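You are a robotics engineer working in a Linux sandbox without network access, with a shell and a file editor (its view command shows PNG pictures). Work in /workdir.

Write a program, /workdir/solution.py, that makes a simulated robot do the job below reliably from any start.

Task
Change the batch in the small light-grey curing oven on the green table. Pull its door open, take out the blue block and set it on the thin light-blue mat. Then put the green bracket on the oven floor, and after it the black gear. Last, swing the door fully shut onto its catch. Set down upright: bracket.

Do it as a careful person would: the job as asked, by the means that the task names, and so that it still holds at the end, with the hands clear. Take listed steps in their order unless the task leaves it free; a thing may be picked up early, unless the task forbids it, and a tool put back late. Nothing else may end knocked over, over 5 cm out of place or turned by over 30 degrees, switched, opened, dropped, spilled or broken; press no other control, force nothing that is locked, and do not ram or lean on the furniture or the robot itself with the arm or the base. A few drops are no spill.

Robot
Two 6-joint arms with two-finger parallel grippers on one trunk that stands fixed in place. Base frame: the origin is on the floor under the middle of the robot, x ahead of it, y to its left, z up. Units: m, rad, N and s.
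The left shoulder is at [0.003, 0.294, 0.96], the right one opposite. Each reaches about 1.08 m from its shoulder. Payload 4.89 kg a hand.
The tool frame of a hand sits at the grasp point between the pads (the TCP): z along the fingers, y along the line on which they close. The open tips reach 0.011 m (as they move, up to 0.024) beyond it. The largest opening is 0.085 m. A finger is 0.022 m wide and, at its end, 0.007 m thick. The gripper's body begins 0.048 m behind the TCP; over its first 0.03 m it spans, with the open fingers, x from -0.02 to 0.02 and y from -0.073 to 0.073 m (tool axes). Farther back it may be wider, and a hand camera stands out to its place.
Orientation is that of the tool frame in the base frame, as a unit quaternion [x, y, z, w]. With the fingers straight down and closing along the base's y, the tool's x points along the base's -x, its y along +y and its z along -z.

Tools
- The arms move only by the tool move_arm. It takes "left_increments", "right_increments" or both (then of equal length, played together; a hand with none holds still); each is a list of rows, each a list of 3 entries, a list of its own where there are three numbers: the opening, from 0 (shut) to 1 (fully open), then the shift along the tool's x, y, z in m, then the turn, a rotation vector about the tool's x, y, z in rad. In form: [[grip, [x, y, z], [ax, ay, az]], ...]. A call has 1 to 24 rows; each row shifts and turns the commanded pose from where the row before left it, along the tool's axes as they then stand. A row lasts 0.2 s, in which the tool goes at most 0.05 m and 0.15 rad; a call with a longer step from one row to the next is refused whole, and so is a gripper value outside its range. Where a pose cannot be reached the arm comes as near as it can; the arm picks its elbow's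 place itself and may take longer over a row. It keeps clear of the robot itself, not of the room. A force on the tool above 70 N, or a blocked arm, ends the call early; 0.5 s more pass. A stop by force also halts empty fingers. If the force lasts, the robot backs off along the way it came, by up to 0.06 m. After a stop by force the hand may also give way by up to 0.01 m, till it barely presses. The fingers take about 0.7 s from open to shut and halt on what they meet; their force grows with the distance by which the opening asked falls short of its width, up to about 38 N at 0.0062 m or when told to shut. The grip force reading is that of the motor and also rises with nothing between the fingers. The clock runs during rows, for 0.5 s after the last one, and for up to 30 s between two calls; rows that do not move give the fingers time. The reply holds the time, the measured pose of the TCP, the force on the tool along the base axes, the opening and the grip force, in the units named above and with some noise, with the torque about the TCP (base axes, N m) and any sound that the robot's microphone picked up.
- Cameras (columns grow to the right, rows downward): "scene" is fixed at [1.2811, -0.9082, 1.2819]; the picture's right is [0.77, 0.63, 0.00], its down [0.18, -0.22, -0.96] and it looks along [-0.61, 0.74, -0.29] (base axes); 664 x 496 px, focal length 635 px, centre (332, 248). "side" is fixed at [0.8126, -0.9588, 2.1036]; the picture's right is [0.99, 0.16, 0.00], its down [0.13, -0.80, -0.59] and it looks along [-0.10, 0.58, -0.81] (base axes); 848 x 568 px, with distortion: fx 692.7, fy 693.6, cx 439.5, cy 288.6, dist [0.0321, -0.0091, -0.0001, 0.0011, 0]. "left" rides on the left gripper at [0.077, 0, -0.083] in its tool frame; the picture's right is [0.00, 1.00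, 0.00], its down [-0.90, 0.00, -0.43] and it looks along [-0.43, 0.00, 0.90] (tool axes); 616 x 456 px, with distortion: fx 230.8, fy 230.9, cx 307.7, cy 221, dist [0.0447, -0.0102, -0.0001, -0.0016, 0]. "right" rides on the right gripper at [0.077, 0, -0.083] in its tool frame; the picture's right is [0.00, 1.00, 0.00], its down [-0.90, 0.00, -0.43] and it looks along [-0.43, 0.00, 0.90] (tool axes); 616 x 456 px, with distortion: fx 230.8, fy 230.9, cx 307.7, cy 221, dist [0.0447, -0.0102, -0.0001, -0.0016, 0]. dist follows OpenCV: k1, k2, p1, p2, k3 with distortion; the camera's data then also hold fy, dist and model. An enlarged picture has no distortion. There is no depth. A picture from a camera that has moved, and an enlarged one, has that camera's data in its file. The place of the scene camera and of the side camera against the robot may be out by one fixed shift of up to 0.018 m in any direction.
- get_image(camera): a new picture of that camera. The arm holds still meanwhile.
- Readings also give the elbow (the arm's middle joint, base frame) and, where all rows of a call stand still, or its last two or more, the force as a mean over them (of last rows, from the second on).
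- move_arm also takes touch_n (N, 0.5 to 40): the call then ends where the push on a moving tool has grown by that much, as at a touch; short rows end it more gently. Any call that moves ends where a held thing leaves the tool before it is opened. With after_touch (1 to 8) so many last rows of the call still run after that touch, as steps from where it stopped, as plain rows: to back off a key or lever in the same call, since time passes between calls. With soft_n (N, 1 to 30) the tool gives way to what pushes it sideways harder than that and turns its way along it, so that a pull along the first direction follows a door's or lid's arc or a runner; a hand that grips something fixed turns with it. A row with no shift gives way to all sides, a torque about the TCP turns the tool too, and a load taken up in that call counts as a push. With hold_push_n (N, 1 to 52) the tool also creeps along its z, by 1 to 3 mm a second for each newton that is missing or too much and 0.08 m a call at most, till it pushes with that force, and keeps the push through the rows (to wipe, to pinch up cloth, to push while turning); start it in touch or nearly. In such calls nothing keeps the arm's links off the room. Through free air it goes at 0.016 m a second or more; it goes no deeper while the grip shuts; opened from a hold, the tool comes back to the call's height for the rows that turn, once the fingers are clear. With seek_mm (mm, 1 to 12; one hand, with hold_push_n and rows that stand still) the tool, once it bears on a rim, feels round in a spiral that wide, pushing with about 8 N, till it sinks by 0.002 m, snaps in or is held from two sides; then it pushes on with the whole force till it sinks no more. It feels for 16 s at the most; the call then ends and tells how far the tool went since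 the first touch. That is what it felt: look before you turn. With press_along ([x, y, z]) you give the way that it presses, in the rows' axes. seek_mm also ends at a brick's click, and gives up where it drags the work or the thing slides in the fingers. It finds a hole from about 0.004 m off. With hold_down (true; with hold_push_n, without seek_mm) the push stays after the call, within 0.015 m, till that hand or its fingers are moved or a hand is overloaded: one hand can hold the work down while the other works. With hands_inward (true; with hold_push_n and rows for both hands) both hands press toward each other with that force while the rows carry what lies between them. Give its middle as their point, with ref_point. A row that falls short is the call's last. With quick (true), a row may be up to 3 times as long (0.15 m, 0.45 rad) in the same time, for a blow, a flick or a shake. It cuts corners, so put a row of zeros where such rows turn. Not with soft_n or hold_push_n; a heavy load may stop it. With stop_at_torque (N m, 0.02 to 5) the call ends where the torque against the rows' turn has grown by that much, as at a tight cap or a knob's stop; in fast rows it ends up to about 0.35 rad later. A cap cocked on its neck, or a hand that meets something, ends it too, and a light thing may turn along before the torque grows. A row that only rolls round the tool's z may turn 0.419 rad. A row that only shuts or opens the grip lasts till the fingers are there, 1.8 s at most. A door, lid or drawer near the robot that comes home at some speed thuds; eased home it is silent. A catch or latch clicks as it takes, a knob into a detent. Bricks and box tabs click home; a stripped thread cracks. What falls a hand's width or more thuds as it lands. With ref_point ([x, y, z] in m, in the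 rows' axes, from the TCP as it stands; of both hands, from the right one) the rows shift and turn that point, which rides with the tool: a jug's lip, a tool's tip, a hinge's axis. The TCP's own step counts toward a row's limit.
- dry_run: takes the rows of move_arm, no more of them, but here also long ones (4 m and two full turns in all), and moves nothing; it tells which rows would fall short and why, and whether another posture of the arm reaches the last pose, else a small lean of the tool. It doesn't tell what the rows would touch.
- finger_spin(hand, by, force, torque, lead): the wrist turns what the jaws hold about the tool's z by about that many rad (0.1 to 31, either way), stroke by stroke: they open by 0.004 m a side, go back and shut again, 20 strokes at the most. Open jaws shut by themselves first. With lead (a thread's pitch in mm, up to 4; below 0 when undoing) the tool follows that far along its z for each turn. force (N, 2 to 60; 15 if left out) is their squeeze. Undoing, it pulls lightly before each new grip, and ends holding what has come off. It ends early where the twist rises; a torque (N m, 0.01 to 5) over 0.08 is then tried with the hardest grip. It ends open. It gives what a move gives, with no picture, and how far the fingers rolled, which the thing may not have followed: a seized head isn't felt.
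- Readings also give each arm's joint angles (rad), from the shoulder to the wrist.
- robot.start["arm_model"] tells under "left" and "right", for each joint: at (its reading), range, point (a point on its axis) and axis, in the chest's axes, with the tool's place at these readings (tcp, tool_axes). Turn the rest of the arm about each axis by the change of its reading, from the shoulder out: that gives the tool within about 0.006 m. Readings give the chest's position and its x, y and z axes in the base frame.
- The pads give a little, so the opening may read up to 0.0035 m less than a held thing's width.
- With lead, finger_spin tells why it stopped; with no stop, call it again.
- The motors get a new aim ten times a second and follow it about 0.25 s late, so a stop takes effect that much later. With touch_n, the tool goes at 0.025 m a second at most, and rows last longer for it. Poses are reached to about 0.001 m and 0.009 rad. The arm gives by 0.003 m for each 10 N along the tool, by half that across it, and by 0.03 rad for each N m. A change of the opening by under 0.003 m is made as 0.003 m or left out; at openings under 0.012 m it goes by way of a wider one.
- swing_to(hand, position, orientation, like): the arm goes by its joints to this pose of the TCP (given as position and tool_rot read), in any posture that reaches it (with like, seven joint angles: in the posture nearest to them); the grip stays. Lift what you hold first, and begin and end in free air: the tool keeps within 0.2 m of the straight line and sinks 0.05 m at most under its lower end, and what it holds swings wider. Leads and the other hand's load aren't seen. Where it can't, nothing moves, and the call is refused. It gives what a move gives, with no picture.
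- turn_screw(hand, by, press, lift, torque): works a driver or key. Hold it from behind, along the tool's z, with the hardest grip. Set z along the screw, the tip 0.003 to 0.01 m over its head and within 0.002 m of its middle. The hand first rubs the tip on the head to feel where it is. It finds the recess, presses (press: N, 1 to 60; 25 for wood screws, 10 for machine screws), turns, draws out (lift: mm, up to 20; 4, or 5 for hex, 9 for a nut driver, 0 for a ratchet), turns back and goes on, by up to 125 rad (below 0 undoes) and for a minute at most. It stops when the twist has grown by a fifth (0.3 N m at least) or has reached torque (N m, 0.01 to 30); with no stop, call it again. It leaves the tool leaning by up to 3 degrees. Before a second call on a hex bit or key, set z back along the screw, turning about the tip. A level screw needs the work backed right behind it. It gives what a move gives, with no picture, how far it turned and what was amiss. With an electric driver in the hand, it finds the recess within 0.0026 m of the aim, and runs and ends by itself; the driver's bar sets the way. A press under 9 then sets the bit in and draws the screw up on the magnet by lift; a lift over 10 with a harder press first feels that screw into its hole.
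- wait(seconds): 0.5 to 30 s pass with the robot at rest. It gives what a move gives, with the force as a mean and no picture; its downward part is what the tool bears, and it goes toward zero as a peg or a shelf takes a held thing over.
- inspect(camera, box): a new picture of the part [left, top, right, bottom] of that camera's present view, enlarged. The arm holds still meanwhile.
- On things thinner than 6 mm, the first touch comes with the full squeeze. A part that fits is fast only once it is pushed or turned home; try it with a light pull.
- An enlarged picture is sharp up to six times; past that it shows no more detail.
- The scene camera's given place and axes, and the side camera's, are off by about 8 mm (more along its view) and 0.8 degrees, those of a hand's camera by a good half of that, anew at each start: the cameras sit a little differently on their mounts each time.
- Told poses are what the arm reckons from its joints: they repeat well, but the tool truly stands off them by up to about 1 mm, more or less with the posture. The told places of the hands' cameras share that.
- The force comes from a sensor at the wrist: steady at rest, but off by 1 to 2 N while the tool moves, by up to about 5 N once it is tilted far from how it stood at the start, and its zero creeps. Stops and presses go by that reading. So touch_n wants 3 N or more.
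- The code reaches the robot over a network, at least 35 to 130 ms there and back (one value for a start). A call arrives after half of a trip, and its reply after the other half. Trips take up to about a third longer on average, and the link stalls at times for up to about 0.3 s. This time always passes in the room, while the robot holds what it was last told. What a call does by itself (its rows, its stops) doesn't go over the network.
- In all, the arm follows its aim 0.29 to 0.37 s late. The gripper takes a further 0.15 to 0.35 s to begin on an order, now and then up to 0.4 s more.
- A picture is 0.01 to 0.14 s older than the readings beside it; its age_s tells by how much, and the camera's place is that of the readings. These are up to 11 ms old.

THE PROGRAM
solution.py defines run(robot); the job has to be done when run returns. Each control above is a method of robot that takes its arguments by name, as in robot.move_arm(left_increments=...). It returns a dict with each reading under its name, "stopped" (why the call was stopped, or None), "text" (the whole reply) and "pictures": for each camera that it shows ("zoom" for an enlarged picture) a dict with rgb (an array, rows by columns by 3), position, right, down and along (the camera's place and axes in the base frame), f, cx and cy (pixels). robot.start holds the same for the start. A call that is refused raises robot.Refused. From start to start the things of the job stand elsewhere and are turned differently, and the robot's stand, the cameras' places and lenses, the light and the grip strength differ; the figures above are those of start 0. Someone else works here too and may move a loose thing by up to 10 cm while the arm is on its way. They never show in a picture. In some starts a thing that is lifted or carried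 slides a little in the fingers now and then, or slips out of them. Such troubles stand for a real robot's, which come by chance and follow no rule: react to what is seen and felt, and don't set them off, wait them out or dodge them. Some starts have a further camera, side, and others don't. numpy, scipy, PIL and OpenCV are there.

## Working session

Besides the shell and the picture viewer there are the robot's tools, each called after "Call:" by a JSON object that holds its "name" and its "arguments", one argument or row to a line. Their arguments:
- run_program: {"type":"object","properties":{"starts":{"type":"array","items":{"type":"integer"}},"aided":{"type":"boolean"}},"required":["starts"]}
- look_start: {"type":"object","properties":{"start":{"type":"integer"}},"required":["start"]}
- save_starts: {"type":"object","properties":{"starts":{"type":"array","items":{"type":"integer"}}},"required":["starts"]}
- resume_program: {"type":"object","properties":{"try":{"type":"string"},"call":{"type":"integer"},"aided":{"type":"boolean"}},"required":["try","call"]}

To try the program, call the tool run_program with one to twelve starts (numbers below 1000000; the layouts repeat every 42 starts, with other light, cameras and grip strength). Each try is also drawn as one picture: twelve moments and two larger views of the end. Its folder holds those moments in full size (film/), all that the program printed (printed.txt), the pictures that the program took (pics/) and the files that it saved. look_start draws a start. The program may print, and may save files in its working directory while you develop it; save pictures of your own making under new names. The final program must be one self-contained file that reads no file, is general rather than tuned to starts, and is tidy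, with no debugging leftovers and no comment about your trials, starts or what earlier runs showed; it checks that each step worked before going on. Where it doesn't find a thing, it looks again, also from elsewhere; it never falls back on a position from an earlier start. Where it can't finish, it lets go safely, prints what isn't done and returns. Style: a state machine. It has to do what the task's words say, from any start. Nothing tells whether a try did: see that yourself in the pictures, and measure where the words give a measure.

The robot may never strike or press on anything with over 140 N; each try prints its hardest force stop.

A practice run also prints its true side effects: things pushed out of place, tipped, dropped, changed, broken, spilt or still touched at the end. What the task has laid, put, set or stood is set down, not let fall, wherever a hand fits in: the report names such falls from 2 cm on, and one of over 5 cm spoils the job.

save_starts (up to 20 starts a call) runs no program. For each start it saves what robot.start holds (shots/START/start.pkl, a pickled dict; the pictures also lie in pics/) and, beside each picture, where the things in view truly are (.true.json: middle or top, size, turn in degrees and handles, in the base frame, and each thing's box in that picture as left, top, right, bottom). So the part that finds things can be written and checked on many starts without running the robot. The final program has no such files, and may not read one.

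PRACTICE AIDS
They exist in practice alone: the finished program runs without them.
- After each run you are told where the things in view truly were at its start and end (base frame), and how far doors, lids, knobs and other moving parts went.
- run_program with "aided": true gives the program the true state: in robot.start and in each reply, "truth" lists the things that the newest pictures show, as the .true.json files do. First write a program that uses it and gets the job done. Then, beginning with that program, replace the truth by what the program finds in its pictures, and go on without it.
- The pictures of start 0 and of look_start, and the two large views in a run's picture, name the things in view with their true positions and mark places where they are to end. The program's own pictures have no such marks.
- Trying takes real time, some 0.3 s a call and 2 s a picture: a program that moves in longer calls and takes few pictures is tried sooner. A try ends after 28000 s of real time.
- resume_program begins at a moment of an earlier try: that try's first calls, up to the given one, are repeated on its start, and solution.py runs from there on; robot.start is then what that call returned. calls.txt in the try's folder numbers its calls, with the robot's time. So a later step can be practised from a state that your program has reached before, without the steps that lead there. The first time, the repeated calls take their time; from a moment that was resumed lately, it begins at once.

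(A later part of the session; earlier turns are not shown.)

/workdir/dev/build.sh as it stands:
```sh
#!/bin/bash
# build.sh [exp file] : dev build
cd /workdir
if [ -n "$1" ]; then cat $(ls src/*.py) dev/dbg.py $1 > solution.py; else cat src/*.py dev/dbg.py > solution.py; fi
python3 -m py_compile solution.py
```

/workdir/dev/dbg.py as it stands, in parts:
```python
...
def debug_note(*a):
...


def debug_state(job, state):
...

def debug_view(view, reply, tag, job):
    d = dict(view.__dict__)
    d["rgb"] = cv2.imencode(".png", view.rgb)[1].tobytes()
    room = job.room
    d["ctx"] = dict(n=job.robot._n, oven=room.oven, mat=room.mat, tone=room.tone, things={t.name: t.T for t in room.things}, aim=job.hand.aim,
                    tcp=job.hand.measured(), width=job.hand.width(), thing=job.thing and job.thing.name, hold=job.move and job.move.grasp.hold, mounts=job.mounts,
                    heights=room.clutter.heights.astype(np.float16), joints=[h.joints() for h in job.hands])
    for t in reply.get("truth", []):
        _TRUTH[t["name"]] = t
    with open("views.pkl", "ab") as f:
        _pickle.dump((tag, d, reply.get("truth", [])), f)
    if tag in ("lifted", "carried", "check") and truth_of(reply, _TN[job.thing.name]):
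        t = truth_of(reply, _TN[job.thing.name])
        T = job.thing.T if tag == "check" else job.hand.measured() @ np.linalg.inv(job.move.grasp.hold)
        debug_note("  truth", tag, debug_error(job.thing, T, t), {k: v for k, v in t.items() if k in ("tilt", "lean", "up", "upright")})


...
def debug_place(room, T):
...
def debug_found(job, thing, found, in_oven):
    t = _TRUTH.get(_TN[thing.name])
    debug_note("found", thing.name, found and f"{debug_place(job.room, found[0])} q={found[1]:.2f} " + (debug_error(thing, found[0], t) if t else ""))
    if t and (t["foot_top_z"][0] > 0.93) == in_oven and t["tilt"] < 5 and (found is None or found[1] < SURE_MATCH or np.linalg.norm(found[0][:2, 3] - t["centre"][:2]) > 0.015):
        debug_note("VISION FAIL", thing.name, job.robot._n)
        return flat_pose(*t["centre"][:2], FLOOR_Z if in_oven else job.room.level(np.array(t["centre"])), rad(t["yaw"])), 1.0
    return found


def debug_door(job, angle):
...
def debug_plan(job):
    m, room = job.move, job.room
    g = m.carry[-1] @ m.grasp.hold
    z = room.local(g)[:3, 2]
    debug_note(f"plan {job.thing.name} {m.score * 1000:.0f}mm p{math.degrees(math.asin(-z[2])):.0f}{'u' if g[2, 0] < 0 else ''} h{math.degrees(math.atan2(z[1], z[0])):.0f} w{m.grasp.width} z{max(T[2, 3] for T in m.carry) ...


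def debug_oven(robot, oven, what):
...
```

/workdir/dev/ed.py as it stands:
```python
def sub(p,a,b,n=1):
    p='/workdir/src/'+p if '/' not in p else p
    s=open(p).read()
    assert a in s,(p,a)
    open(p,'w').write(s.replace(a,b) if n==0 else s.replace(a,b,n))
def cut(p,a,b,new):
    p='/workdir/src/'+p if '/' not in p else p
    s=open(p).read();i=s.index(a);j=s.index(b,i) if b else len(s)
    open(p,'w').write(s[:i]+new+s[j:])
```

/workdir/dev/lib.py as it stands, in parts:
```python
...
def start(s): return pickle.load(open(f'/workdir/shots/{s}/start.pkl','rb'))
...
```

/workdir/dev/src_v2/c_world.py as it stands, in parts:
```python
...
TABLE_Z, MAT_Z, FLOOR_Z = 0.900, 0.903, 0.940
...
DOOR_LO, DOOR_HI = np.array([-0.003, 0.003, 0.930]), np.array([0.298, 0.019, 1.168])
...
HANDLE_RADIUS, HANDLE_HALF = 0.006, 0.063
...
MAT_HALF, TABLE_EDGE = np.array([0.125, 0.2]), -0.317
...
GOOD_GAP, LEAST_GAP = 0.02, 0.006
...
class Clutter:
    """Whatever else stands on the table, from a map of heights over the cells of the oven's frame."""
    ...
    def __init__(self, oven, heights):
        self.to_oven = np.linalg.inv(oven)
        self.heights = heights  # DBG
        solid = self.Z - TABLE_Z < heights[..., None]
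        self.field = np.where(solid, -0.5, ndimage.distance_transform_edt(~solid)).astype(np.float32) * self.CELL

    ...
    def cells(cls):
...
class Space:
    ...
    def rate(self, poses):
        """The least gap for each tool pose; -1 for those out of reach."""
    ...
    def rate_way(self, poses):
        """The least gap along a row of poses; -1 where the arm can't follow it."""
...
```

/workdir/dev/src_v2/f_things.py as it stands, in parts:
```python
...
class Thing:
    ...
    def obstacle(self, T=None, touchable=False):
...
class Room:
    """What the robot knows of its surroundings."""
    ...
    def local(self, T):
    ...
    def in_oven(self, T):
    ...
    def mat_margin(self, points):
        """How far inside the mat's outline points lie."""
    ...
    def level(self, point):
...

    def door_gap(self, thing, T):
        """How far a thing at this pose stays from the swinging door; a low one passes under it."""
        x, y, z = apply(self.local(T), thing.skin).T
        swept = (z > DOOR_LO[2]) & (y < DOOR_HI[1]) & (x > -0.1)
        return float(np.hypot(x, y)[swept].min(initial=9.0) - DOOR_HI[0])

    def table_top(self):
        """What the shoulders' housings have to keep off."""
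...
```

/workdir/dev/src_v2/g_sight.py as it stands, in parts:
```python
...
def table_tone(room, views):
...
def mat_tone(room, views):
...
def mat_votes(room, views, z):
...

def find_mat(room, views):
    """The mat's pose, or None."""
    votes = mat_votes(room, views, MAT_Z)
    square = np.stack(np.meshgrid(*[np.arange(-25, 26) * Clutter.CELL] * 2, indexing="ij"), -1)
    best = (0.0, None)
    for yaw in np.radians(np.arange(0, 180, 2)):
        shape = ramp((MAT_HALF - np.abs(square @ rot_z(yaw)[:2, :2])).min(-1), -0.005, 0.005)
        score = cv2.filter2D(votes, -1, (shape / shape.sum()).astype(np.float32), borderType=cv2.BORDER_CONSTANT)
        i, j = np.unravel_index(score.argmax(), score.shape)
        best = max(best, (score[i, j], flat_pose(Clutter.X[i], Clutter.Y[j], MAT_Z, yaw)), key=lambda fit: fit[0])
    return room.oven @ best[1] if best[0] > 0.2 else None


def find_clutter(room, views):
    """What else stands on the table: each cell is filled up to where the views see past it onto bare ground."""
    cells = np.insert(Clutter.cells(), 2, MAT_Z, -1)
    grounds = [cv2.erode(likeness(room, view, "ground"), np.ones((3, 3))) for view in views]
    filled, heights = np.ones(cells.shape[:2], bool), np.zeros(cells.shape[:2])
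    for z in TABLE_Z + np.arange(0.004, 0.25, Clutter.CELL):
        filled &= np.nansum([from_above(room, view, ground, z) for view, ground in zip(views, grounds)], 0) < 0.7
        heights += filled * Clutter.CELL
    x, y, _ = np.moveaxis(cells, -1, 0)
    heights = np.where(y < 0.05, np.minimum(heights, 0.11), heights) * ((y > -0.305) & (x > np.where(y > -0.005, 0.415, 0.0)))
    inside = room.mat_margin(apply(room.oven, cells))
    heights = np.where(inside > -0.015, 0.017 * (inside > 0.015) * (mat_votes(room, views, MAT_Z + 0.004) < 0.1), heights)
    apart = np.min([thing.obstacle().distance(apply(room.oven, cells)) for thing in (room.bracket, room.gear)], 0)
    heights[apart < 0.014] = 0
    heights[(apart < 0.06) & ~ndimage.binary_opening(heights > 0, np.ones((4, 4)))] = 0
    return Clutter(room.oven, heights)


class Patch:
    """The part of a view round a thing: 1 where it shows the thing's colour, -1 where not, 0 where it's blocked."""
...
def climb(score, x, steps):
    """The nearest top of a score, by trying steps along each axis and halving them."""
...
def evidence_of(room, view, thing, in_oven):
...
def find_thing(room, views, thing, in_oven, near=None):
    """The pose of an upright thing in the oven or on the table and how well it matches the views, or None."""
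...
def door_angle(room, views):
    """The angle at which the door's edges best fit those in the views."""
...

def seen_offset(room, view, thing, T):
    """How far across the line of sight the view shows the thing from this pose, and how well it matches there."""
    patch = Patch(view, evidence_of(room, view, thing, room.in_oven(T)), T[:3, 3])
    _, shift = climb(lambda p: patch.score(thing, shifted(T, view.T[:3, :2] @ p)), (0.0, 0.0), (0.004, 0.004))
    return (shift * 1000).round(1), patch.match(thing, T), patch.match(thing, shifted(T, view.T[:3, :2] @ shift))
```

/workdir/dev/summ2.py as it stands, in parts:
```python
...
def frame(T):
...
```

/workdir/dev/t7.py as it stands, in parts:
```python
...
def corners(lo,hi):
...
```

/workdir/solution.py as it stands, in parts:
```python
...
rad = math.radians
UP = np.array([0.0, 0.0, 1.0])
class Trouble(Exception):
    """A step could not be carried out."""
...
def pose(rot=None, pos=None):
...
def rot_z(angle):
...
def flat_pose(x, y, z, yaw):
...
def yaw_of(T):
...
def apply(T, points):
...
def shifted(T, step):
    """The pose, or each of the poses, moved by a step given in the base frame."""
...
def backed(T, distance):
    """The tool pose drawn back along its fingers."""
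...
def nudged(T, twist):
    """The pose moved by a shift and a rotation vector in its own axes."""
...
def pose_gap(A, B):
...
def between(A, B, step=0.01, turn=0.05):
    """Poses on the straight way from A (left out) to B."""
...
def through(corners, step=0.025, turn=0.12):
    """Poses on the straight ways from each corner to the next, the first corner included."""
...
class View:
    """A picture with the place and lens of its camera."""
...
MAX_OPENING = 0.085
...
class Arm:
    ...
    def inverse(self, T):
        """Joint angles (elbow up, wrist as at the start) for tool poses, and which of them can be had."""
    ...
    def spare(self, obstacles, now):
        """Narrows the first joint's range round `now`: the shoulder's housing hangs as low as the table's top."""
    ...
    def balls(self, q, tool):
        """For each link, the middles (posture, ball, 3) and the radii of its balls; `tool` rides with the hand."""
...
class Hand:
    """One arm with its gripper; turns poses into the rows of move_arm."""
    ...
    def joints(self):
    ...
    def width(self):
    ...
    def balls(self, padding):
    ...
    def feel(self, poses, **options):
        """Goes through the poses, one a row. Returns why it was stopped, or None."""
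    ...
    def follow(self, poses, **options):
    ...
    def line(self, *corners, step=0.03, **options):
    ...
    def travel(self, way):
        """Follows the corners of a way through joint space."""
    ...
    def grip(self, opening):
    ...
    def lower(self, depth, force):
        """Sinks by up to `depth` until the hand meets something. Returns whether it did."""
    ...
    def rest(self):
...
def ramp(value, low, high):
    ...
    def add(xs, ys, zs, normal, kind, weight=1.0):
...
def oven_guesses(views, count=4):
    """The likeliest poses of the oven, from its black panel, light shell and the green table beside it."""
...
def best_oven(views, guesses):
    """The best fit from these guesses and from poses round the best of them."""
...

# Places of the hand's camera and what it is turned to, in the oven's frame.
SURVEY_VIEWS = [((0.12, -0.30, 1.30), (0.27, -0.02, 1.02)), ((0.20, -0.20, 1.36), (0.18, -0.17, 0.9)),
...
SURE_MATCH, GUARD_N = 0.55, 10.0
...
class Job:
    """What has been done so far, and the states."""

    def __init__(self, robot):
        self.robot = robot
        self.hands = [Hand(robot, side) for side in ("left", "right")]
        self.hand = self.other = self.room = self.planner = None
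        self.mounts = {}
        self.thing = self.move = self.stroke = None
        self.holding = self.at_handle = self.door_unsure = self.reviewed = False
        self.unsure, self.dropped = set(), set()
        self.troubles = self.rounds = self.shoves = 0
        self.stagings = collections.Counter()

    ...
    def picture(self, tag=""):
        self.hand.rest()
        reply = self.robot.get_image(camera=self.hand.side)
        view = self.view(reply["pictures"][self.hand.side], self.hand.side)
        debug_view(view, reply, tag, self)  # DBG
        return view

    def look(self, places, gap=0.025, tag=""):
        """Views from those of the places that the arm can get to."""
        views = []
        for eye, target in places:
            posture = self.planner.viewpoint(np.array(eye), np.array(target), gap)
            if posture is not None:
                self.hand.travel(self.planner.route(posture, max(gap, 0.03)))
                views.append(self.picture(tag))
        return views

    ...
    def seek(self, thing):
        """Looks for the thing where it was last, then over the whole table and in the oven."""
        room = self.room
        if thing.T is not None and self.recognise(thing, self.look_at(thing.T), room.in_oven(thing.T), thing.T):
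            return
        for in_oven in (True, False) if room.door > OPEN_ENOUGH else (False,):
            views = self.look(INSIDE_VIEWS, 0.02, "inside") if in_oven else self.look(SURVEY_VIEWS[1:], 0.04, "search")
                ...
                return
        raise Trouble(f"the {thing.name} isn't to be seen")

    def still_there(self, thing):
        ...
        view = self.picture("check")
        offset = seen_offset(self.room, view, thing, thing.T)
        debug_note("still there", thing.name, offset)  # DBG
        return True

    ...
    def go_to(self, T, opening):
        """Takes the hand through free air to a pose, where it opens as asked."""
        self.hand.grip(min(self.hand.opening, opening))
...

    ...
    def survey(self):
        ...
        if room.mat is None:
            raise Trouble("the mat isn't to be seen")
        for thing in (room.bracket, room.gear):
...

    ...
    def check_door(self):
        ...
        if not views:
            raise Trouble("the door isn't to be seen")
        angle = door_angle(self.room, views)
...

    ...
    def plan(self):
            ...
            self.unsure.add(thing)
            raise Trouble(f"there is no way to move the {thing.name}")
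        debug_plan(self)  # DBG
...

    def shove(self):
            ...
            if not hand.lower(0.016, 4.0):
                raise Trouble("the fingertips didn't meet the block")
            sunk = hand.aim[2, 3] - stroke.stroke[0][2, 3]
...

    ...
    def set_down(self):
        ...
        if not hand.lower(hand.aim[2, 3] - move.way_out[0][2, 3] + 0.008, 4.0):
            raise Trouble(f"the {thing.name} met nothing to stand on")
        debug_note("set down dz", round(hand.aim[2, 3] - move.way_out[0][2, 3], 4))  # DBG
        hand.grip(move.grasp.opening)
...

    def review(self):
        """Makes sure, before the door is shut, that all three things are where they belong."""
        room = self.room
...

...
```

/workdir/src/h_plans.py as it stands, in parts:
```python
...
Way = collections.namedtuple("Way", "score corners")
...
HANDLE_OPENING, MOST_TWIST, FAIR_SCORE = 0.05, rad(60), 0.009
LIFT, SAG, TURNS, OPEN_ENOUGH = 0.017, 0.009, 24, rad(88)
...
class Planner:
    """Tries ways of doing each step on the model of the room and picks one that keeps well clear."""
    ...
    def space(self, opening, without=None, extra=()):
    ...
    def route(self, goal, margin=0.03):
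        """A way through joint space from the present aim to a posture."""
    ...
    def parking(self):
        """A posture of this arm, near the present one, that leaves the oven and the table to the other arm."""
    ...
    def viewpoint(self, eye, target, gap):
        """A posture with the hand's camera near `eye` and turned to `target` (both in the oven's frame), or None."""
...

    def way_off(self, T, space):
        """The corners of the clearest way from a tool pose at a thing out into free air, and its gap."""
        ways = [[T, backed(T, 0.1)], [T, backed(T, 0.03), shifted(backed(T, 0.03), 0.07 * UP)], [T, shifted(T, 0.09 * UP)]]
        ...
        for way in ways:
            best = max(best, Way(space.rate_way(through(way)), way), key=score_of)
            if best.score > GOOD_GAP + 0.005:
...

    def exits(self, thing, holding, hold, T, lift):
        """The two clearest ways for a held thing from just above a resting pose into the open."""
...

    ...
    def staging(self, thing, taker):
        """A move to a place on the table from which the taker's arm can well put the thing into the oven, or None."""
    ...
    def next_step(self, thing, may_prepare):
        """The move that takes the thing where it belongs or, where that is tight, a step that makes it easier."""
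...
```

```bash
cd /workdir && cat > src/i_job.py <<'E'


# ---------------------------------------------------------------------------
# The job as a state machine: each state does one step, checks it and returns the next state
# ---------------------------------------------------------------------------

# Places of the hand's camera and what it is turned to, in the oven's frame.
SURVEY_VIEWS = [((0.12, -0.30, 1.30), (0.27, -0.02, 1.02)), ((0.20, -0.20, 1.36), (0.18, -0.17, 0.9)),
                ((0.45, -0.38, 1.28), (0.42, -0.05, 0.95)), ((0.72, -0.22, 1.28), (0.45, -0.05, 0.95)),
                ((0.52, -0.06, 1.26), (0.54, 0.0, 0.9))]
INSIDE_VIEWS = [((0.16, -0.22, 1.14), (0.16, 0.17, 0.94)), ((0.22, -0.08, 1.10), (0.16, 0.17, 0.94))]
DOOR_VIEWS = [((0.24, -0.30, 1.33), (0.08, -0.10, 1.05)), ((0.36, -0.20, 1.30), (0.10, -0.10, 1.05))]
WIDE_OPEN = np.radians([103, 98, 93])
ENOUGH_EDGES, GUARD_N = 100, 10.0
MOST_TROUBLES, MOST_ROUNDS, MOST_SHOVES, MOST_STAGINGS, MOST_SHUTTINGS = 12, 80, 12, 3, 3


class Job:
    """What has been done so far, and the states."""

    def __init__(self, robot):
        self.robot = robot
        self.hand, self.other = self.hands = [Hand(robot, side) for side in ("left", "right")]
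        self.room = self.planner = self.main = self.thing = self.step = self.doubted = None
        self.mounts, self.trail = {}, []
        self.surveyed = self.holding = self.at_handle = self.door_unsure = self.reviewed = False
        self.latched = True
        self.unsure, self.strayed = set(), set()
        self.count = collections.Counter()
        self.overview = [self.view(picture, camera) for camera, picture in robot.start["pictures"].items()]

    # --- Looking ---

    def view(self, picture, camera):
        view = View(picture, camera)
        view.T = nudged(view.told, self.mounts.get(camera, np.zeros(6)))
        view.in_front = [hand.balls(0.003) for hand in self.hands]
        view.door = self.room.door if self.room else 0.0
        return view

    def picture(self, hand):
        hand.rest()
        reply = self.robot.get_image(camera=hand.side)
        view = self.view(reply["pictures"][hand.side], hand.side)
        debug_view(view, reply, self)  # DBG
        return view

    def look(self, places, gap):
        """Views from those of the places that the arm can get to."""
        views = []
        for eye, target in places:
            posture = self.planner.viewpoint(np.array(eye), np.array(target), gap)
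            if posture is not None:
                self.hand.travel(self.planner.route(posture, max(gap, 0.03)))
                debug_tag("inside" if places is INSIDE_VIEWS else "door" if places is DOOR_VIEWS else "close" if gap < 0.03 else "search" if self.surveyed else "survey")  # DBG
                views.append(self.picture(self.hand))
        return views

    def recognise(self, thing, views, in_oven, near=None):
        """Notes where the thing is if the views show it; faintly will do at the very place where it is expected."""
        found = find_thing(self.room, views, thing, in_oven, near) if views else None
        found = debug_found(self, thing, found, in_oven)  # DBG
        if found is None:
            return False
        T, match = found
        expected = near is not None and thing not in self.strayed and pose_gap(T, near)[0] < 0.015
        if match < (0.3 if expected else 0.5 if in_oven else 0.62):
            return False
        thing.T = T
        self.unsure.discard(thing)
        self.strayed.discard(thing)
        return True

    def look_closely(self, thing):
        """Looks for the thing round its last place, and anew at what lies about it."""
        room = self.room
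        if room.in_oven(thing.T):
            return self.recognise(thing, self.look(INSIDE_VIEWS, 0.02), True, thing.T)
        at = room.local(thing.T)[:3, 3]
        views = self.look([(at + offset, at) for offset in ((0.0, -0.05, 0.27), (0.09, -0.13, 0.24))], 0.025)
        if views and thing is room.block:
            room.mat = find_mat(room, views)
        if not self.recognise(thing, views, False, thing.T):
            return False
        if self.surveyed and thing is not room.block:
            room.clutter = Clutter(room.oven, np.minimum(room.clutter.heights, clutter_heights(room, views)))
        return True

    def seek(self, thing):
        """Looks for the thing at its last place, then in the oven and over the whole table. Tells whether it is found."""
        last = thing.T
        if last is not None and self.look_closely(thing):
            return True
        if self.room.door > OPEN_ENOUGH and self.recognise(thing, self.look(INSIDE_VIEWS, 0.02), True):
            return True
        if self.recognise(thing, self.look(SURVEY_VIEWS[1:], 0.04), False) and self.look_closely(thing):
            return True
        thing.T = last
        self.unsure.add(thing)
        return False

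    def still_there(self):
        """Whether the hand's camera shows the thing where it is expected; less strictly if it was doubted there in vain."""
        thing = self.thing
        debug_tag("check")  # DBG
        offset, match = seen_offset(self.room, self.picture(self.hand), thing)
        debug_note("still there", thing.name, round(offset, 4), match)  # DBG
        confirmed = self.doubted is not None and pose_gap(self.doubted, thing.T)[0] < 0.006
        if match is None or (offset < 0.013 and match > 0.1 if confirmed else offset < 0.0065 and match > 0.6):
            return True
        self.doubted = thing.T
        return False

    # --- Small steps ---

    def work_with(self, hand):
        self.hand, self.other = hand, self.hands[hand is self.hands[0]]
        self.planner = Planner(self.room, self.hand, self.other)

    def go_to(self, T, opening):
        """Takes the hand through free air to a pose, where it opens as asked."""
        self.hand.grip(min(self.hand.opening, opening))
        self.hand.travel(self.planner.route(self.hand.arm.inverse(T)[0][0]))
        self.hand.grip(opening)

    def reach(self, way_in, opening):
        """Brings the hand to the thing, looking on the way. If the thing has moved, it goes back and returns False."""
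        self.go_to(way_in[0], opening)
        self.unsure.add(self.thing)
        poses = through(way_in, 0.02)
        near = max(1, int(np.argmax(np.linalg.norm(poses[:, :3, 3] - poses[-1, :3, 3], axis=1) < 0.06)))
        for first, end in ((1, 1), (1, near), (near, len(poses))):
            self.hand.follow(poses[first:end], touch_n=GUARD_N)
            if not self.still_there():
                self.hand.follow(poses[:end - 1][::-1])
                return False
        return True

    def holds(self, width):
        return -0.0045 < self.hand.width() - width < 0.003

    def swing_door(self, ends):
        """Takes the handle and leads the door round its hinge."""
        hand, room = self.hand, self.room
        swing = self.planner.swing(room.door, ends, room.door == 0 and self.count["pulls"] > 2)
        self.go_to(backed(swing.holds[0], 0.07), HANDLE_OPENING)
        self.at_handle = self.door_unsure = True
        hand.line(swing.holds[0], touch_n=GUARD_N)
        hand.grip(0.0)
        hand.heard_click = False
        stages = np.digitize(swing.angles, np.radians([2.7, 7, 45]))
        for part in np.split(np.arange(len(stages)), np.union1d([1], np.flatnonzero(np.diff(stages)) + 1)):
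            hand.follow(swing.holds[part])
            if not self.holds(2 * HANDLE_RADIUS):
                raise Trouble("the fingers don't hold the door's handle")
            room.door = swing.angles[part[-1]]

    def is_placed(self, thing):
        room = self.room
        if thing.T is None or thing in self.strayed:
            return False
        outline = apply(thing.T, thing.skin)
        if thing is room.block:
            return not room.in_oven(thing.T) and room.mat_margin(outline).min() > 0.01
        return room.in_oven(thing.T) and apply(np.linalg.inv(room.oven), outline)[:, 1].min() > DOOR_HI[1] + 0.012

    # --- States: getting to know the room ---

    def find_oven(self):
        oven, _, edges = best_oven(self.overview, oven_guesses(self.overview))
        debug_oven(self.robot, oven, f"first {edges:.0f}")  # DBG
        if edges < ENOUGH_EDGES:
            self.count["glances"] += 1
            return self.glance if self.count["glances"] <= 3 else self.give_up
        self.room = Room(oven)
        stand = apply(oven, (0.16, -0.65, 0.96))
        self.main = min(self.hands, key=lambda hand: np.linalg.norm(hand.arm.base - stand))
        self.work_with(self.main)
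        for hand in self.hands:
            hand.arm.spare(self.room.table_top(), hand.joints()[0])
        return self.park

    def glance(self):
        """Each hand rises a little and tips its camera for a further view."""
        tip = ((0, -0.3, 0), (0, 0, 0.7), (0, 0, -1.4))[self.count["glances"] - 1]
        for hand in self.hands:
            hand.line(nudged(shifted(hand.aim, 0.04 * UP), (0, 0, 0, *tip)), touch_n=GUARD_N)
            self.overview.append(self.picture(hand))
        return self.find_oven

    def park(self):
        planner = Planner(self.room, self.other, self.hand)
        self.other.travel(planner.route(planner.parking(), 0.05))
        return self.choose if self.surveyed else self.survey

    def survey(self):
        room, seen = self.room, {}
        for _ in range(2):
            missing = [place for place in SURVEY_VIEWS if not seen.get(place)]
            seen.update({place: self.look([place], 0.045) for place in missing})
            views = sum(seen.values(), [])
            if not views:
                raise Trouble("the arm can't get to look at the table")
            if missing:
                oven, mounts, edges = best_oven(views, [room.oven])
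                debug_oven(self.robot, oven, f"survey {len(views)} {edges:.0f}")  # DBG
                if edges < ENOUGH_EDGES:
                    self.overview += views
                    self.room = None
                    raise Trouble("the oven isn't where it seemed to be")
                room.oven, self.mounts = oven, mounts
                room.tone = table_tone(room, views)
                room.mat = find_mat(room, views)
                self.hand.arm.spare(room.table_top(), self.hand.joints()[0])
        if room.mat is None:
            raise Trouble("the mat isn't to be seen")
        room.mat_tone = mat_tone(room, views)
        for thing in (room.bracket, room.gear):
            self.recognise(thing, views, False)
            if not self.seek(thing):
                raise Trouble(f"the {thing.name} isn't to be seen")
        room.clutter = Clutter(room.oven, clutter_heights(room, views))
        self.unsure.add(room.block)
        self.surveyed = True
        return self.choose

    # --- States: the job ---

    def choose(self):
        """Picks the first step that is still to be done."""
        room = self.room
        self.count["rounds"] += 1
        if self.count["rounds"] > MOST_ROUNDS:
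            return self.give_up
        if self.door_unsure:
            return self.check_door
        waiting = [thing for thing in room.things if not self.is_placed(thing)]
        if not waiting:
            if room.door == 0 and self.latched:
                return self.withdraw
            return self.shut_door if self.reviewed else self.review
        self.reviewed = False
        if room.door < OPEN_ENOUGH:
            waiting = [thing for thing in (room.bracket, room.gear)
                       if thing in self.strayed or room.door_gap(thing, thing.T) < 0.012]
            if not waiting:
                return self.open_door
        self.thing = waiting[0]
        return self.locate if self.thing in self.unsure else self.plan

    def open_door(self):
        self.count["pulls"] += 1
        self.latched = False
        self.swing_door(WIDE_OPEN)
        return self.leave_handle

    def leave_handle(self):
        self.at_handle = False
        self.hand.grip(HANDLE_OPENING)
        self.hand.line(backed(self.hand.aim, 0.07))
        return self.check_door

    def check_door(self):
        self.hand.grip(0.0)
        views = self.look(DOOR_VIEWS, 0.04)
        if not views:
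            raise Trouble("the door isn't to be seen")
        angle = door_angle(self.room, views)
        debug_door(self, angle)  # DBG
        if abs(angle - self.room.door) > rad(3):
            self.room.door = angle if angle > rad(1.6) else 0.0
        self.door_unsure = False
        return self.choose

    def locate(self):
        self.hand.grip(0.0)
        if not self.seek(self.thing) and not self.is_placed(self.thing):
            raise Trouble(f"the {self.thing.name} isn't to be seen")
        return self.choose if self.hand is self.main else self.change_hands

    def plan(self):
        room, thing = self.room, self.thing
        most = MOST_SHOVES if thing is room.block else MOST_STAGINGS
        self.step = self.planner.next_step(thing, self.count[thing] < most)
        if self.step is None and not room.in_oven(thing.T) and self.count[thing] < most:
            self.count[thing] += 1
            return self.change_hands
        if self.step is None:
            self.unsure.add(thing)
            raise Trouble(f"there is no way to move the {thing.name}")
        debug_plan(self)  # DBG
        if isinstance(self.step, Shove):
            return self.shove
        self.count[thing] += thing is not room.block and not room.in_oven(self.step.carry[-1])
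        return self.approach

    def change_hands(self):
        """The arms trade roles: the second one fetches what the main one can't take, then gives way again."""
        self.work_with(self.other)
        self.park()
        return self.choose if self.hand is self.main else self.fetch

    def fetch(self):
        self.step = self.planner.staging(self.thing, Planner(self.room, self.other, self.hand))
        if self.step is None:
            self.unsure.add(self.thing)
            raise Trouble(f"neither arm can take the {self.thing.name}")
        debug_plan(self)  # DBG
        return self.approach

    def shove(self):
        """Draws or turns the block on the oven's floor toward a pose in which it can be grasped."""
        hand, shove = self.hand, self.step
        if not self.reach(shove.way_in, 0.0):
            return self.locate
        self.count[self.thing] += 1
        if shove.presses:
            if not hand.lower(0.016, 4.0):
                raise Trouble("the fingertips didn't meet the block")
            sunk = hand.aim[2, 3] - shove.stroke[0][2, 3]
            hand.follow(shifted(shove.stroke[1:], sunk * UP), hold_push_n=6.0, press_along=(-hand.aim[2, :3]).tolist())
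        else:
            hand.line(*shove.stroke, step=0.005, touch_n=2 * GUARD_N)
        self.thing.T = shove.end
        hand.line(*shove.way_out)
        return self.locate

    def approach(self):
        return self.grasp if self.reach(self.step.way_in, self.step.grasp.opening) else self.locate

    def grasp(self):
        self.hand.grip(0.0)
        if not self.holds(self.step.grasp.width):
            raise Trouble(f"the fingers didn't get hold of the {self.thing.name}")
        self.holding = True
        self.strayed.add(self.thing)
        return self.carry

    def carry(self):
        hand, move = self.hand, self.step
        for before, T in zip(move.carry, move.carry[1:-1]):
            self.trail.append(hand.aim)
            if before is move.carry[0]:
                hand.line(T @ move.grasp.hold, step=0.004)
            elif self.room.in_oven(before) or self.room.in_oven(T):
                hand.line(T @ move.grasp.hold, step=0.02, touch_n=1.5 * GUARD_N)
            else:
                hand.line(T @ move.grasp.hold, step=0.02)
            if not self.holds(move.grasp.width):
                raise Trouble(f"the {self.thing.name} has slipped from the fingers")
            debug_carried(self)  # DBG
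        self.trail = []
        return self.set_down

    def set_down(self):
        hand, move, thing = self.hand, self.step, self.thing
        if not hand.lower(hand.aim[2, 3] - move.way_out[0][2, 3] + 0.009, 4.0):
            raise Trouble(f"the {thing.name} met nothing to stand on")
        debug_note("set down dz", round(hand.aim[2, 3] - move.way_out[0][2, 3], 4))  # DBG
        hand.grip(move.grasp.opening)
        self.holding, thing.T = False, move.carry[-1]
        self.strayed.discard(thing)
        hand.line(*move.way_out[1:], touch_n=GUARD_N)
        return self.locate

    def review(self):
        """Makes sure, before the door is shut, that all three things are where they belong."""
        room = self.room
        self.hand.grip(0.0)
        if room.door > OPEN_ENOUGH:
            views = self.look(INSIDE_VIEWS, 0.02)
            for thing in (room.bracket, room.gear):
                if not self.recognise(thing, views, True, thing.T):
                    self.seek(thing)
        self.seek(room.block)
        self.reviewed = True
        return self.choose

    def shut_door(self):
        hand = self.hand
        self.count["shuttings"] += 1
        if self.count["shuttings"] > MOST_SHUTTINGS:
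            return self.give_up
        self.swing_door([0.0])
        home = shifted(hand.aim, 0.012 * self.room.oven[:3, 1])
        hand.feel(between(hand.aim, home, 0.001), touch_n=12.0 if hand.heard_click else 40.0)
        self.latched |= hand.heard_click
        debug_note("click", hand.heard_click)  # DBG
        return self.leave_handle

    def withdraw(self):
        self.look(SURVEY_VIEWS[1:2], 0.04)
        print("Done: the block is on the mat, the bracket and the gear are in the oven, and its door is shut.")

    # --- States: when a step has failed ---

    def after(self, trouble):
        """The next step toward an empty hand in free air."""
        print(f"Trouble: {str(trouble)[:120]}")
        debug_note("TROUBLE", trouble)  # DBG
        self.count["troubles"] += 1
        if self.at_handle:
            return self.leave_handle
        if self.holding:
            return self.put_back if self.trail else self.let_go
        return self.draw_back if self.count["troubles"] <= MOST_TROUBLES + 2 else self.give_up

    def put_back(self):
        """Takes the held thing back along the way that it came."""
        trail, self.trail = self.trail, []
        if self.holds(self.step.grasp.width):
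            self.hand.line(*trail[:0:-1], step=0.02, touch_n=2 * GUARD_N)
        return self.let_go

    def let_go(self):
        """Lowers the thing till it stands, if it is still in the fingers."""
        self.holding = False
        self.thing.T = self.room.under(self.hand.aim @ np.linalg.inv(self.step.grasp.hold))
        if self.holds(self.step.grasp.width):
            self.hand.lower(self.hand.aim[2, 3] - TABLE_Z, 4.0)
        return self.draw_back

    def draw_back(self):
        hand = self.hand
        if hand.opening == 0 and hand.width() > 0.002:
            hand.grip(min(hand.width() + 0.025, MAX_OPENING))
        if self.surveyed:
            hand.line(*self.planner.retreat(self.thing), touch_n=2 * GUARD_N)
        if self.count["troubles"] > MOST_TROUBLES:
            return self.give_up
        if not self.surveyed:
            return self.park if self.room else self.find_oven
        return self.choose if hand is self.main else self.change_hands

    def give_up(self):
        room = self.room
        if not self.surveyed:
            print("Not done: nothing was moved, as the oven, the mat, the bracket and the gear weren't all found.")
            return
        undone = [f"the {thing.name} isn't {'on the mat' if thing is room.block else 'in the oven'}"
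                  for thing in room.things if not self.is_placed(thing)]
        undone += ["the door isn't known to be shut on its catch"] * (not self.latched)
        print("Not done: " + "; ".join(undone or ["the hand isn't clear of the door"]) + ".")


def run(robot):
    job = Job(robot)
    state = job.find_oven
    while state:
        debug_state(job, state)  # DBG
        try:
            state = state()
        except (Trouble, robot.Refused) as trouble:
            state = job.after(trouble)
E
cd dev && cat > _e.py <<'E'
from ed import *
sub('c_world.py','''        self.to_oven = np.linalg.inv(oven)
        self.heights = heights  # DBG
''','''        self.to_oven, self.heights = np.linalg.inv(oven), heights
''')
sub('g_sight.py','''def find_clutter(room, views):
    """What else stands on the table: each cell is filled up to where the views see past it onto bare ground."""''','''def clutter_heights(room, views):
    """How high other things stand on the table: each cell is filled up to where the views see past it onto bare ground."""''')
sub('g_sight.py','    return Clutter(room.oven, heights)\n','    return heights\n')
cut('g_sight.py','def find_mat(','def clutter_heights','''def find_mat(room, views):
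    """The mat's pose; the one known so far, if any, unless the views clearly show another."""
    votes = mat_votes(room, views, MAT_Z)
    square = np.stack(np.meshgrid(*[np.arange(-25, 26) * Clutter.CELL] * 2, indexing="ij"), -1)
    best = (0.2, room.mat)
    if room.mat is not None:
        shape = ramp(room.mat_margin(apply(room.oven, np.insert(Clutter.cells(), 2, MAT_Z, -1))), -0.005, 0.005)
        best = (max(0.2, (votes * shape).sum() * Clutter.CELL ** 2 / (4 * MAT_HALF.prod()) + 0.03), room.mat)
    for yaw in np.radians(np.arange(0, 180, 2)):
        shape = ramp((MAT_HALF - np.abs(square @ rot_z(yaw)[:2, :2])).min(-1), -0.005, 0.005)
        score = cv2.filter2D(votes, -1, (shape / shape.sum()).astype(np.float32), borderType=cv2.BORDER_CONSTANT)
        i, j = np.unravel_index(score.argmax(), score.shape)
        best = max(best, (score[i, j], room.oven @ flat_pose(Clutter.X[i], Clutter.Y[j], MAT_Z, yaw)), key=lambda fit: fit[0])
    return best[1]


''')
cut('g_sight.py','def seen_offset(',None,'''def seen_offset(room, view, thing):
    """How far across the line of sight the view shows the thing from its place, and how well it matches there."""
    patch = Patch(view, evidence_of(room, view, thing, room.in_oven(thing.T)), thing.T[:3, 3])
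    _, shift = climb(lambda p: patch.score(thing, shifted(thing.T, view.T[:3, :2] @ p)), (0.0, 0.0), (0.004, 0.004))
    return float(np.linalg.norm(shift)), patch.match(thing, thing.T)
''')
sub('f_things.py','''    def door_gap(self''','''    def under(self, T):
        """The resting pose straight below a pose."""
        over_floor = self.in_oven(flat_pose(*T[:2, 3], FLOOR_Z, 0.0))
        return flat_pose(*T[:2, 3], FLOOR_Z if over_floor else self.level(T[:3, 3]), yaw_of(T))

    def door_gap(self''')
sub('h_plans.py','''    def exits(self''','''    def retreat(self, thing):
        """The corners of a way from wherever the hand has stopped out into free air, sparing the thing if it can."""
        T, opening = self.hand.aim, self.hand.opening
        if self.space(opening).rate(T[None])[0] > GOOD_GAP and not self.room.in_oven(T):
            return []
        beside = [thing.obstacle(None, True)] if thing and thing.T is not None else []
        ways = (self.way_off(T, self.space(opening, thing, extra)) for extra in (beside, []))
        return max(ways, key=lambda way: min(way.score, 0.002)).corners[1:]

    def exits(self''')
sub('h_plans.py','''            best = max(best, Way(space.rate_way(through(way)), way), key=score_of)''','''            best = max(best, Way(space.rate_way(through(way)[first:]), way), key=score_of)''')
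sub('h_plans.py','''    def way_off(self, T, space):
        """The corners of the clearest way from a tool pose at a thing out into free air, and its gap."""''','''    def way_off(self, T, space, first=0):
        """The clearest way from a tool pose at a thing out into free air, rated from its `first` pose on."""''')
sub('h_plans.py','self.space(opening, thing, extra)) for extra','self.space(opening, thing, extra), 1) for extra')
sub('../dev/dbg.py','XXXX','') if 0 else None
p='/workdir/dev/dbg.py'
sub(p,'''def debug_view(view, reply, tag, job):
''','''_TAG = [""]


def debug_tag(t):
    _TAG[0] = t


def debug_carried(job):
    if "truth" in job.robot.start and _CARRY_PICS:
        debug_tag("carried")
        job.picture(job.hand)


_CARRY_PICS = False


def debug_view(view, reply, job):
    tag = _TAG[0]
    if job.room is None:
        return
''')
sub(p,'hold=job.move and job.move.grasp.hold, mounts=job.mounts,','hold=job.step.grasp.hold if isinstance(job.step, Move) else None, mounts=job.mounts, mat_tone=room.mat_tone,')
sub(p,'np.linalg.inv(job.move.grasp.hold)','np.linalg.inv(job.step.grasp.hold)')
sub(p,'found[1] < SURE_MATCH','found[1] < 0.3')
sub(p,'''        debug_note("VISION FAIL", thing.name, job.robot._n)
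        return flat_pose(*t["centre"][:2], FLOOR_Z if in_oven else job.room.level(np.array(t["centre"])), rad(t["yaw"])), 1.0
''','''        debug_note("VISION FAIL", thing.name, job.robot._n)
''')
sub(p,'''    m, room = job.move, job.room
''','''    m, room = job.step, job.room
    if isinstance(m, Shove):
        return debug_note("shove", "drag" if m.presses else "twist", round(m.score, 3), debug_place(room, m.end))
''')
E
python3 _e.py; cd .. && dev/build.sh && grep -n "Refused\|_n\b" solution.py | head -20; python3 -m pyflakes solution.py 2>&1 | head
```

```text
583:            if why or "hold_push_n" in options:
616:        why = self.feel(between(self.aim, shifted(self.aim, -depth * UP), 0.0015), touch_n=force)
1673:            self.hand.follow(poses[first:end], touch_n=GUARD_N)
1688:        hand.line(swing.holds[0], touch_n=GUARD_N)
1727:            hand.line(nudged(shifted(hand.aim, 0.04 * UP), (0, 0, 0, *tip)), touch_n=GUARD_N)
1861:            hand.follow(shifted(shove.stroke[1:], sunk * UP), hold_push_n=6.0, press_along=(-hand.aim[2, :3]).tolist())
1863:            hand.line(*shove.stroke, step=0.005, touch_n=2 * GUARD_N)
1886:                hand.line(T @ move.grasp.hold, step=0.02, touch_n=1.5 * GUARD_N)
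1903:        hand.line(*move.way_out[1:], touch_n=GUARD_N)
1926:        hand.feel(between(hand.aim, home, 0.001), touch_n=12.0 if hand.heard_click else 40.0)
1952:            self.hand.line(*trail[:0:-1], step=0.02, touch_n=2 * GUARD_N)
1968:            hand.line(*self.planner.retreat(self.thing), touch_n=2 * GUARD_N)
1993:        except (Trouble, robot.Refused) as trouble:
2009:    debug_note(f"== {state.__name__} {job.thing.name if job.thing else ''} [{job.robot._n}] cpu={_time.process_time():.0f}")
2016:    debug_note(f"  [{hand.robot._n}] t={r['clock']:.1f} {hand.side[0]} n={n} {list(options) or ''} off={g[0]*1000:.1f}mm/{g[1]:.3f} F={hand.force().round(1)} w={hand.width():.4f} gf={hand.read('grasp_force')} {(r['stopped'] or '')[:160]} {snd or ''}")
2055:    d["ctx"] = dict(n=job.robot._n, oven=room.oven, mat=room.mat, tone=room.tone, things={t.name: t.T for t in room.things}, aim=job.hand.aim,
2083:        debug_note("VISION FAIL", thing.name, job.robot._n)
python3.13: No module named pyflakes
```

```bash
cd /workdir/dev && grep -h "click\|thud\|sound" ../runs/017_start[136]/moves.txt | cut -c1-260 | head; cat > _e.py <<'E'
from ed import *
p='i_job.py'
sub(p,'''DOOR_VIEWS =''','''SIDE_VIEWS = [((0.09, -0.10, 1.08), (0.22, 0.2, 0.94)), ((0.27, -0.10, 1.08), (0.1, 0.2, 0.94))]
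DOOR_VIEWS =''')
sub(p,'''        if self.room.door > OPEN_ENOUGH and self.recognise(thing, self.look(INSIDE_VIEWS, 0.02), True):
            return True
''','''        for places in (INSIDE_VIEWS, SIDE_VIEWS):
            if self.room.door > OPEN_ENOUGH and self.recognise(thing, self.look(places, 0.02), True):
                return True
''')
sub(p,'"inside" if places is INSIDE_VIEWS','"inside" if gap == 0.02')
sub(p,'''        self.at_handle = self.door_unsure = True
''','''        self.at_handle = self.door_unsure = True
        hand.heard_click = False
''')
sub(p,'''        hand.grip(0.0)
        hand.heard_click = False
''','''        hand.grip(0.0)
''')
sub(p,'''        self.latched = False
        self.swing_door''','''        self.swing_door''')
sub(p,'''        self.at_handle = False
        self.hand.grip(HANDLE_OPENING)''','''        self.at_handle = False
        self.latched |= self.hand.heard_click
        self.hand.grip(HANDLE_OPENING)''')
sub(p,'''        self.latched |= hand.heard_click
''','')
sub(p,'''        self.door_unsure = False
        return self.choose''','''        self.latched &= self.room.door == 0
        self.door_unsure = False
        return self.choose''')
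sub(p,'''        if self.count["rounds"] > MOST_ROUNDS:''','''        if self.count["rounds"] > MOST_ROUNDS or self.count["troubles"] > MOST_TROUBLES:''')
sub(p,'''        self.look(SURVEY_VIEWS[1:2], 0.04)
''','''        """Takes the hand well away and makes sure that the door has left the block on the mat."""
        block = self.room.block
        self.recognise(block, self.look(SURVEY_VIEWS[1:2], 0.04), False, block.T)
        if not self.is_placed(block):
            return self.choose
''')
sub(p,'* (not self.latched)','* (self.door_unsure or not self.latched)')
E
python3 _e.py; cd .. && dev/build.sh
```

```text
  [176] t=301.1 r n=6  off=1.6mm/0.010 F=[-7.4 -4.1  0.9] w=0.0113 gf=43.6  ['heard: click']
click True
  [215] t=386.7 l n=6  off=2.8mm/0.013 F=[-11.8  -0.1  -2.8] w=0.0113 gf=44.8  ['heard: click']
click True
  [170] t=306.5 r n=6  off=3.0mm/0.004 F=[-4.9  2.6  1.4] w=0.0112 gf=29.7  ['heard: click']
click True
```

Call:
{"name": "run_program", "arguments": {
  "starts": [7,2,14,21],
  "aided": true
}}

```text
start 7: the program ran to its end; ended at 466 s after 251 calls; force stops 0; side effects: none; picture: runs/019_start7/film.png
truly, at the start (base frame, m): curing oven door middle [0.388, -0.856, 1.049], turned to 0.0 degrees (shut 0.0, open 105.0); powder-coated block middle [0.483, -1.01, 0.952], turned -160.0 degrees; repair mat middle [0.296, -0.679, 0.901], turned 45.0 degrees; freshly painted bracket middle [0.035, -0.8, 0.93], turned 110.0 degrees; greasy gear middle [0.208, -0.838, 0.92], turned 111.0 degrees; strap buckle middle [0.259, -0.62, 0.909], turned 53.0 degrees
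truly, at the end (base frame, m): curing oven door middle [0.4, -0.622, 1.049], turned to 103.1 degrees (shut 0.0, open 105.0); powder-coated block middle [0.33, -0.683, 0.915], turned -104.0 degrees; repair mat middle [0.296, -0.679, 0.901], turned 45.0 degrees; freshly painted bracket middle [0.468, -0.981, 0.97], turned -150.0 degrees; floor of the curing oven top [0.488, -0.969, 0.94], turned -135.0 degrees; greasy gear middle [0.374, -0.961, 0.96], turned 153.0 degrees; strap buckle middle [0.259, -0.62, 0.909], turned 53.0 degrees; curing oven dial middle [0.248, -0.997, 1.03], turned to -0.0 degrees (shut 0.0, open 270.0); assembly table left top drawer middle [0.199, -0.877, 0.786], slid to 0.0 (shut 0.0, open 0.383); wooden box corner middle [0.116, -1.044, 0.935], turned -135.0 degrees; assembly table left second drawer middle [0.199, -0.877, 0.686], slid to 0.0 (shut 0.0, open 0.383)
truly, parts that move: curing oven door turns from 0 (shut) to 105 (open) degrees: 0 at the start, 0 to 103.1 on the way, 103.1 at the end; curing oven dial turns from 0 (shut) to 270 (open) degrees: -0 at the start, -0 to -0 on the way, -0 at the end; glue gun switch turns from 0 (shut) to 50 (open) degrees: -0 at the start, -0 to -0 on the way, -0 at the end; glue gun trigger slides from 0 (shut) to 3 (open) mm: -0 at the start, -0 to -0 on the way, -0 at the end; glue stick slides from 0 (shut) to 45 (open) mm: 0 at the start, 0 to 0 on the way, 0 at the end; assembly table left top drawer slides from 0 (shut) to 383 (open) mm: 0 at the start, 0 to 0 on the way, 0 at the end; assembly table left second drawer slides from 0 (shut) to 383 (open) mm: 0 at the start, 0 to 0 on the way, 0 at the end; assembly table left third drawer slides from 0 (shut) to 383 (open) mm: 0 at the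 start, 0 to 0 on the way, 0 at the end
Trouble: the arm can't follow the door's handle
Trouble: the arm can't follow the door's handle
Trouble: the arm can't follow the door's handle
Trouble: the arm can't follow the door's handle
Trouble: the arm can't follow the door's handle
Not done: the door isn't known to be shut on its catch.

start 2: the program ran to its end; ended at 449 s after 240 calls; force stops 0; side effects: none; picture: runs/019_start2/film.png
truly, at the start (base frame, m): curing oven door middle [0.609, -0.002, 1.049], turned to 0.0 degrees (shut 0.0, open 105.0); powder-coated block middle [0.801, 0.176, 0.952], turned -94.0 degrees; repair mat middle [0.448, -0.109, 0.901], turned 135.0 degrees; freshly painted bracket middle [0.678, -0.369, 0.93], turned 17.0 degrees; greasy gear middle [0.849, -0.183, 0.922], turned 45.0 degrees; strap buckle middle [0.389, -0.147, 0.909], turned 143.0 degrees; curing oven dial middle [0.75, -0.142, 1.03], turned to -0.0 degrees (shut 0.0, open 270.0); wooden box corner middle [0.812, -0.289, 0.935], turned -45.0 degrees
truly, at the end (base frame, m): curing oven door middle [0.609, -0.002, 1.049], turned to 0.0 degrees (shut 0.0, open 105.0); powder-coated block middle [0.462, -0.094, 0.915], turned -119.0 degrees; repair mat middle [0.448, -0.109, 0.901], turned 135.0 degrees; freshly painted bracket middle [0.651, 0.103, 0.97], turned 0.0 degrees; greasy gear middle [0.691, 0.035, 0.96], turned -91.0 degrees; curing oven dial middle [0.75, -0.142, 1.03], turned to -0.0 degrees (shut 0.0, open 270.0); strap buckle middle [0.389, -0.147, 0.909], turned 143.0 degrees
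truly, parts that move: curing oven door turns from 0 (shut) to 105 (open) degrees: 0 at the start, 0 to 103 on the way, 0 at the end; curing oven dial turns from 0 (shut) to 270 (open) degrees: -0 at the start, -0 to -0 on the way, -0 at the end; glue gun switch turns from 0 (shut) to 50 (open) degrees: -0 at the start, -0 to -0 on the way, -0 at the end; glue gun trigger slides from 0 (shut) to 3 (open) mm: -0 at the start, -0 to -0 on the way, -0 at the end; glue stick slides from 0 (shut) to 45 (open) mm: 0 at the start, 0 to 0 on the way, 0 at the end; assembly table left top drawer slides from 0 (shut) to 383 (open) mm: 0 at the start, 0 to 0 on the way, 0 at the end; assembly table left second drawer slides from 0 (shut) to 383 (open) mm: 0 at the start, 0 to 0 on the way, 0 at the end; assembly table left third drawer slides from 0 (shut) to 383 (open) mm: 0 at the start, 0 to 0 on the way, 0 at the end
Done: the block is on the mat, the bracket and the gear are in the oven, and its door is shut.

start 14: the program ran to its end; ended at 416 s after 235 calls; force stops 0; side effects: none; picture: runs/019_start14/film.png
truly, at the start (base frame, m): curing oven door middle [0.574, 0.812, 1.049], turned to 0.0 degrees (shut 0.0, open 105.0); repair mat middle [0.502, 0.615, 0.901], turned 135.0 degrees; freshly painted bracket middle [0.831, 0.251, 0.93], turned -120.0 degrees; greasy gear middle [0.6, 0.448, 0.92], turned 1.0 degrees
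truly, at the end (base frame, m): curing oven door middle [0.574, 0.812, 1.049], turned to 0.0 degrees (shut 0.0, open 105.0); powder-coated block middle [0.521, 0.632, 0.915], turned 60.0 degrees; repair mat middle [0.502, 0.615, 0.901], turned 135.0 degrees; freshly painted bracket middle [0.617, 0.915, 0.97], turned 0.0 degrees; greasy gear middle [0.655, 0.848, 0.96], turned -103.0 degrees; curing oven dial middle [0.714, 0.672, 1.03], turned to -0.0 degrees (shut 0.0, open 270.0); strap buckle middle [0.443, 0.578, 0.909], turned 143.0 degrees
truly, parts that move: curing oven door turns from 0 (shut) to 105 (open) degrees: 0 at the start, 0 to 102.2 on the way, 0 at the end; curing oven dial turns from 0 (shut) to 270 (open) degrees: -0 at the start, -0 to -0 on the way, -0 at the end; glue gun switch turns from 0 (shut) to 50 (open) degrees: -0 at the start, -0 to -0 on the way, -0 at the end; glue stick slides from 0 (shut) to 45 (open) mm: 0 at the start, 0 to 0 on the way, 0 at the end; assembly table left top drawer slides from 0 (shut) to 383 (open) mm: 0 at the start, 0 to 0 on the way, 0 at the end; assembly table left second drawer slides from 0 (shut) to 383 (open) mm: 0 at the start, 0 to 0 on the way, 0 at the end; glue gun trigger slides from 0 (shut) to 3 (open) mm: -0 at the start, -0 to -0 on the way, -0 at the end; assembly table left third drawer slides from 0 (shut) to 383 (open) mm: 0 at the start, 0 to 0 on the way, 0 at the end
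Done: the block is on the mat, the bracket and the gear are in the oven, and its door is shut.

start 21: the program ran to its end; ended at 325 s after 180 calls; force stops 0; side effects: none; picture: runs/019_start21/film.png
truly, at the start (base frame, m): curing oven door middle [0.929, 0.218, 1.049], turned to 0.0 degrees (shut 0.0, open 105.0); repair mat middle [0.744, 0.244, 0.901], turned -8.0 degrees; freshly painted bracket middle [0.655, -0.057, 0.93], turned 13.0 degrees; greasy gear middle [0.668, -0.179, 0.92], turned -98.0 degrees; strap buckle middle [0.769, 0.31, 0.909], turned 0.0 degrees
truly, at the end (base frame, m): curing oven door middle [0.929, 0.218, 1.049], turned to 0.0 degrees (shut 0.0, open 105.0); powder-coated block middle [0.75, 0.239, 0.915], turned 45.0 degrees; repair mat middle [0.744, 0.243, 0.901], turned -8.0 degrees; freshly painted bracket middle [1.074, 0.234, 0.97], turned 105.0 degrees; greasy gear middle [0.997, 0.211, 0.96], turned -98.0 degrees; strap buckle middle [0.769, 0.31, 0.909], turned 0.0 degrees; curing oven dial middle [0.93, 0.02, 1.03], turned to -0.0 degrees (shut 0.0, open 270.0)
truly, parts that move: curing oven door turns from 0 (shut) to 105 (open) degrees: 0 at the start, 0 to 102.6 on the way, 0 at the end; curing oven dial turns from 0 (shut) to 270 (open) degrees: -0 at the start, -0 to -0 on the way, -0 at the end; assembly table left top drawer slides from 0 (shut) to 383 (open) mm: 0 at the start, 0 to 0 on the way, 0 at the end; assembly table left second drawer slides from 0 (shut) to 383 (open) mm: 0 at the start, 0 to 0 on the way, 0 at the end; glue gun trigger slides from 0 (shut) to 3 (open) mm: -0 at the start, -0 to -0 on the way, -0 at the end; assembly table left third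 drawer slides from 0 (shut) to 383 (open) mm: 0 at the start, 0 to 0 on the way, 0 at the end; glue gun switch turns from 0 (shut) to 50 (open) degrees: -0 at the start, -0 to -0 on the way, -0 at the end; glue stick slides from 0 (shut) to 45 (open) mm: 0 at the start, 0 to 0 on the way, 0 at the end
Done: the block is on the mat, the bracket and the gear are in the oven, and its door is shut.
```

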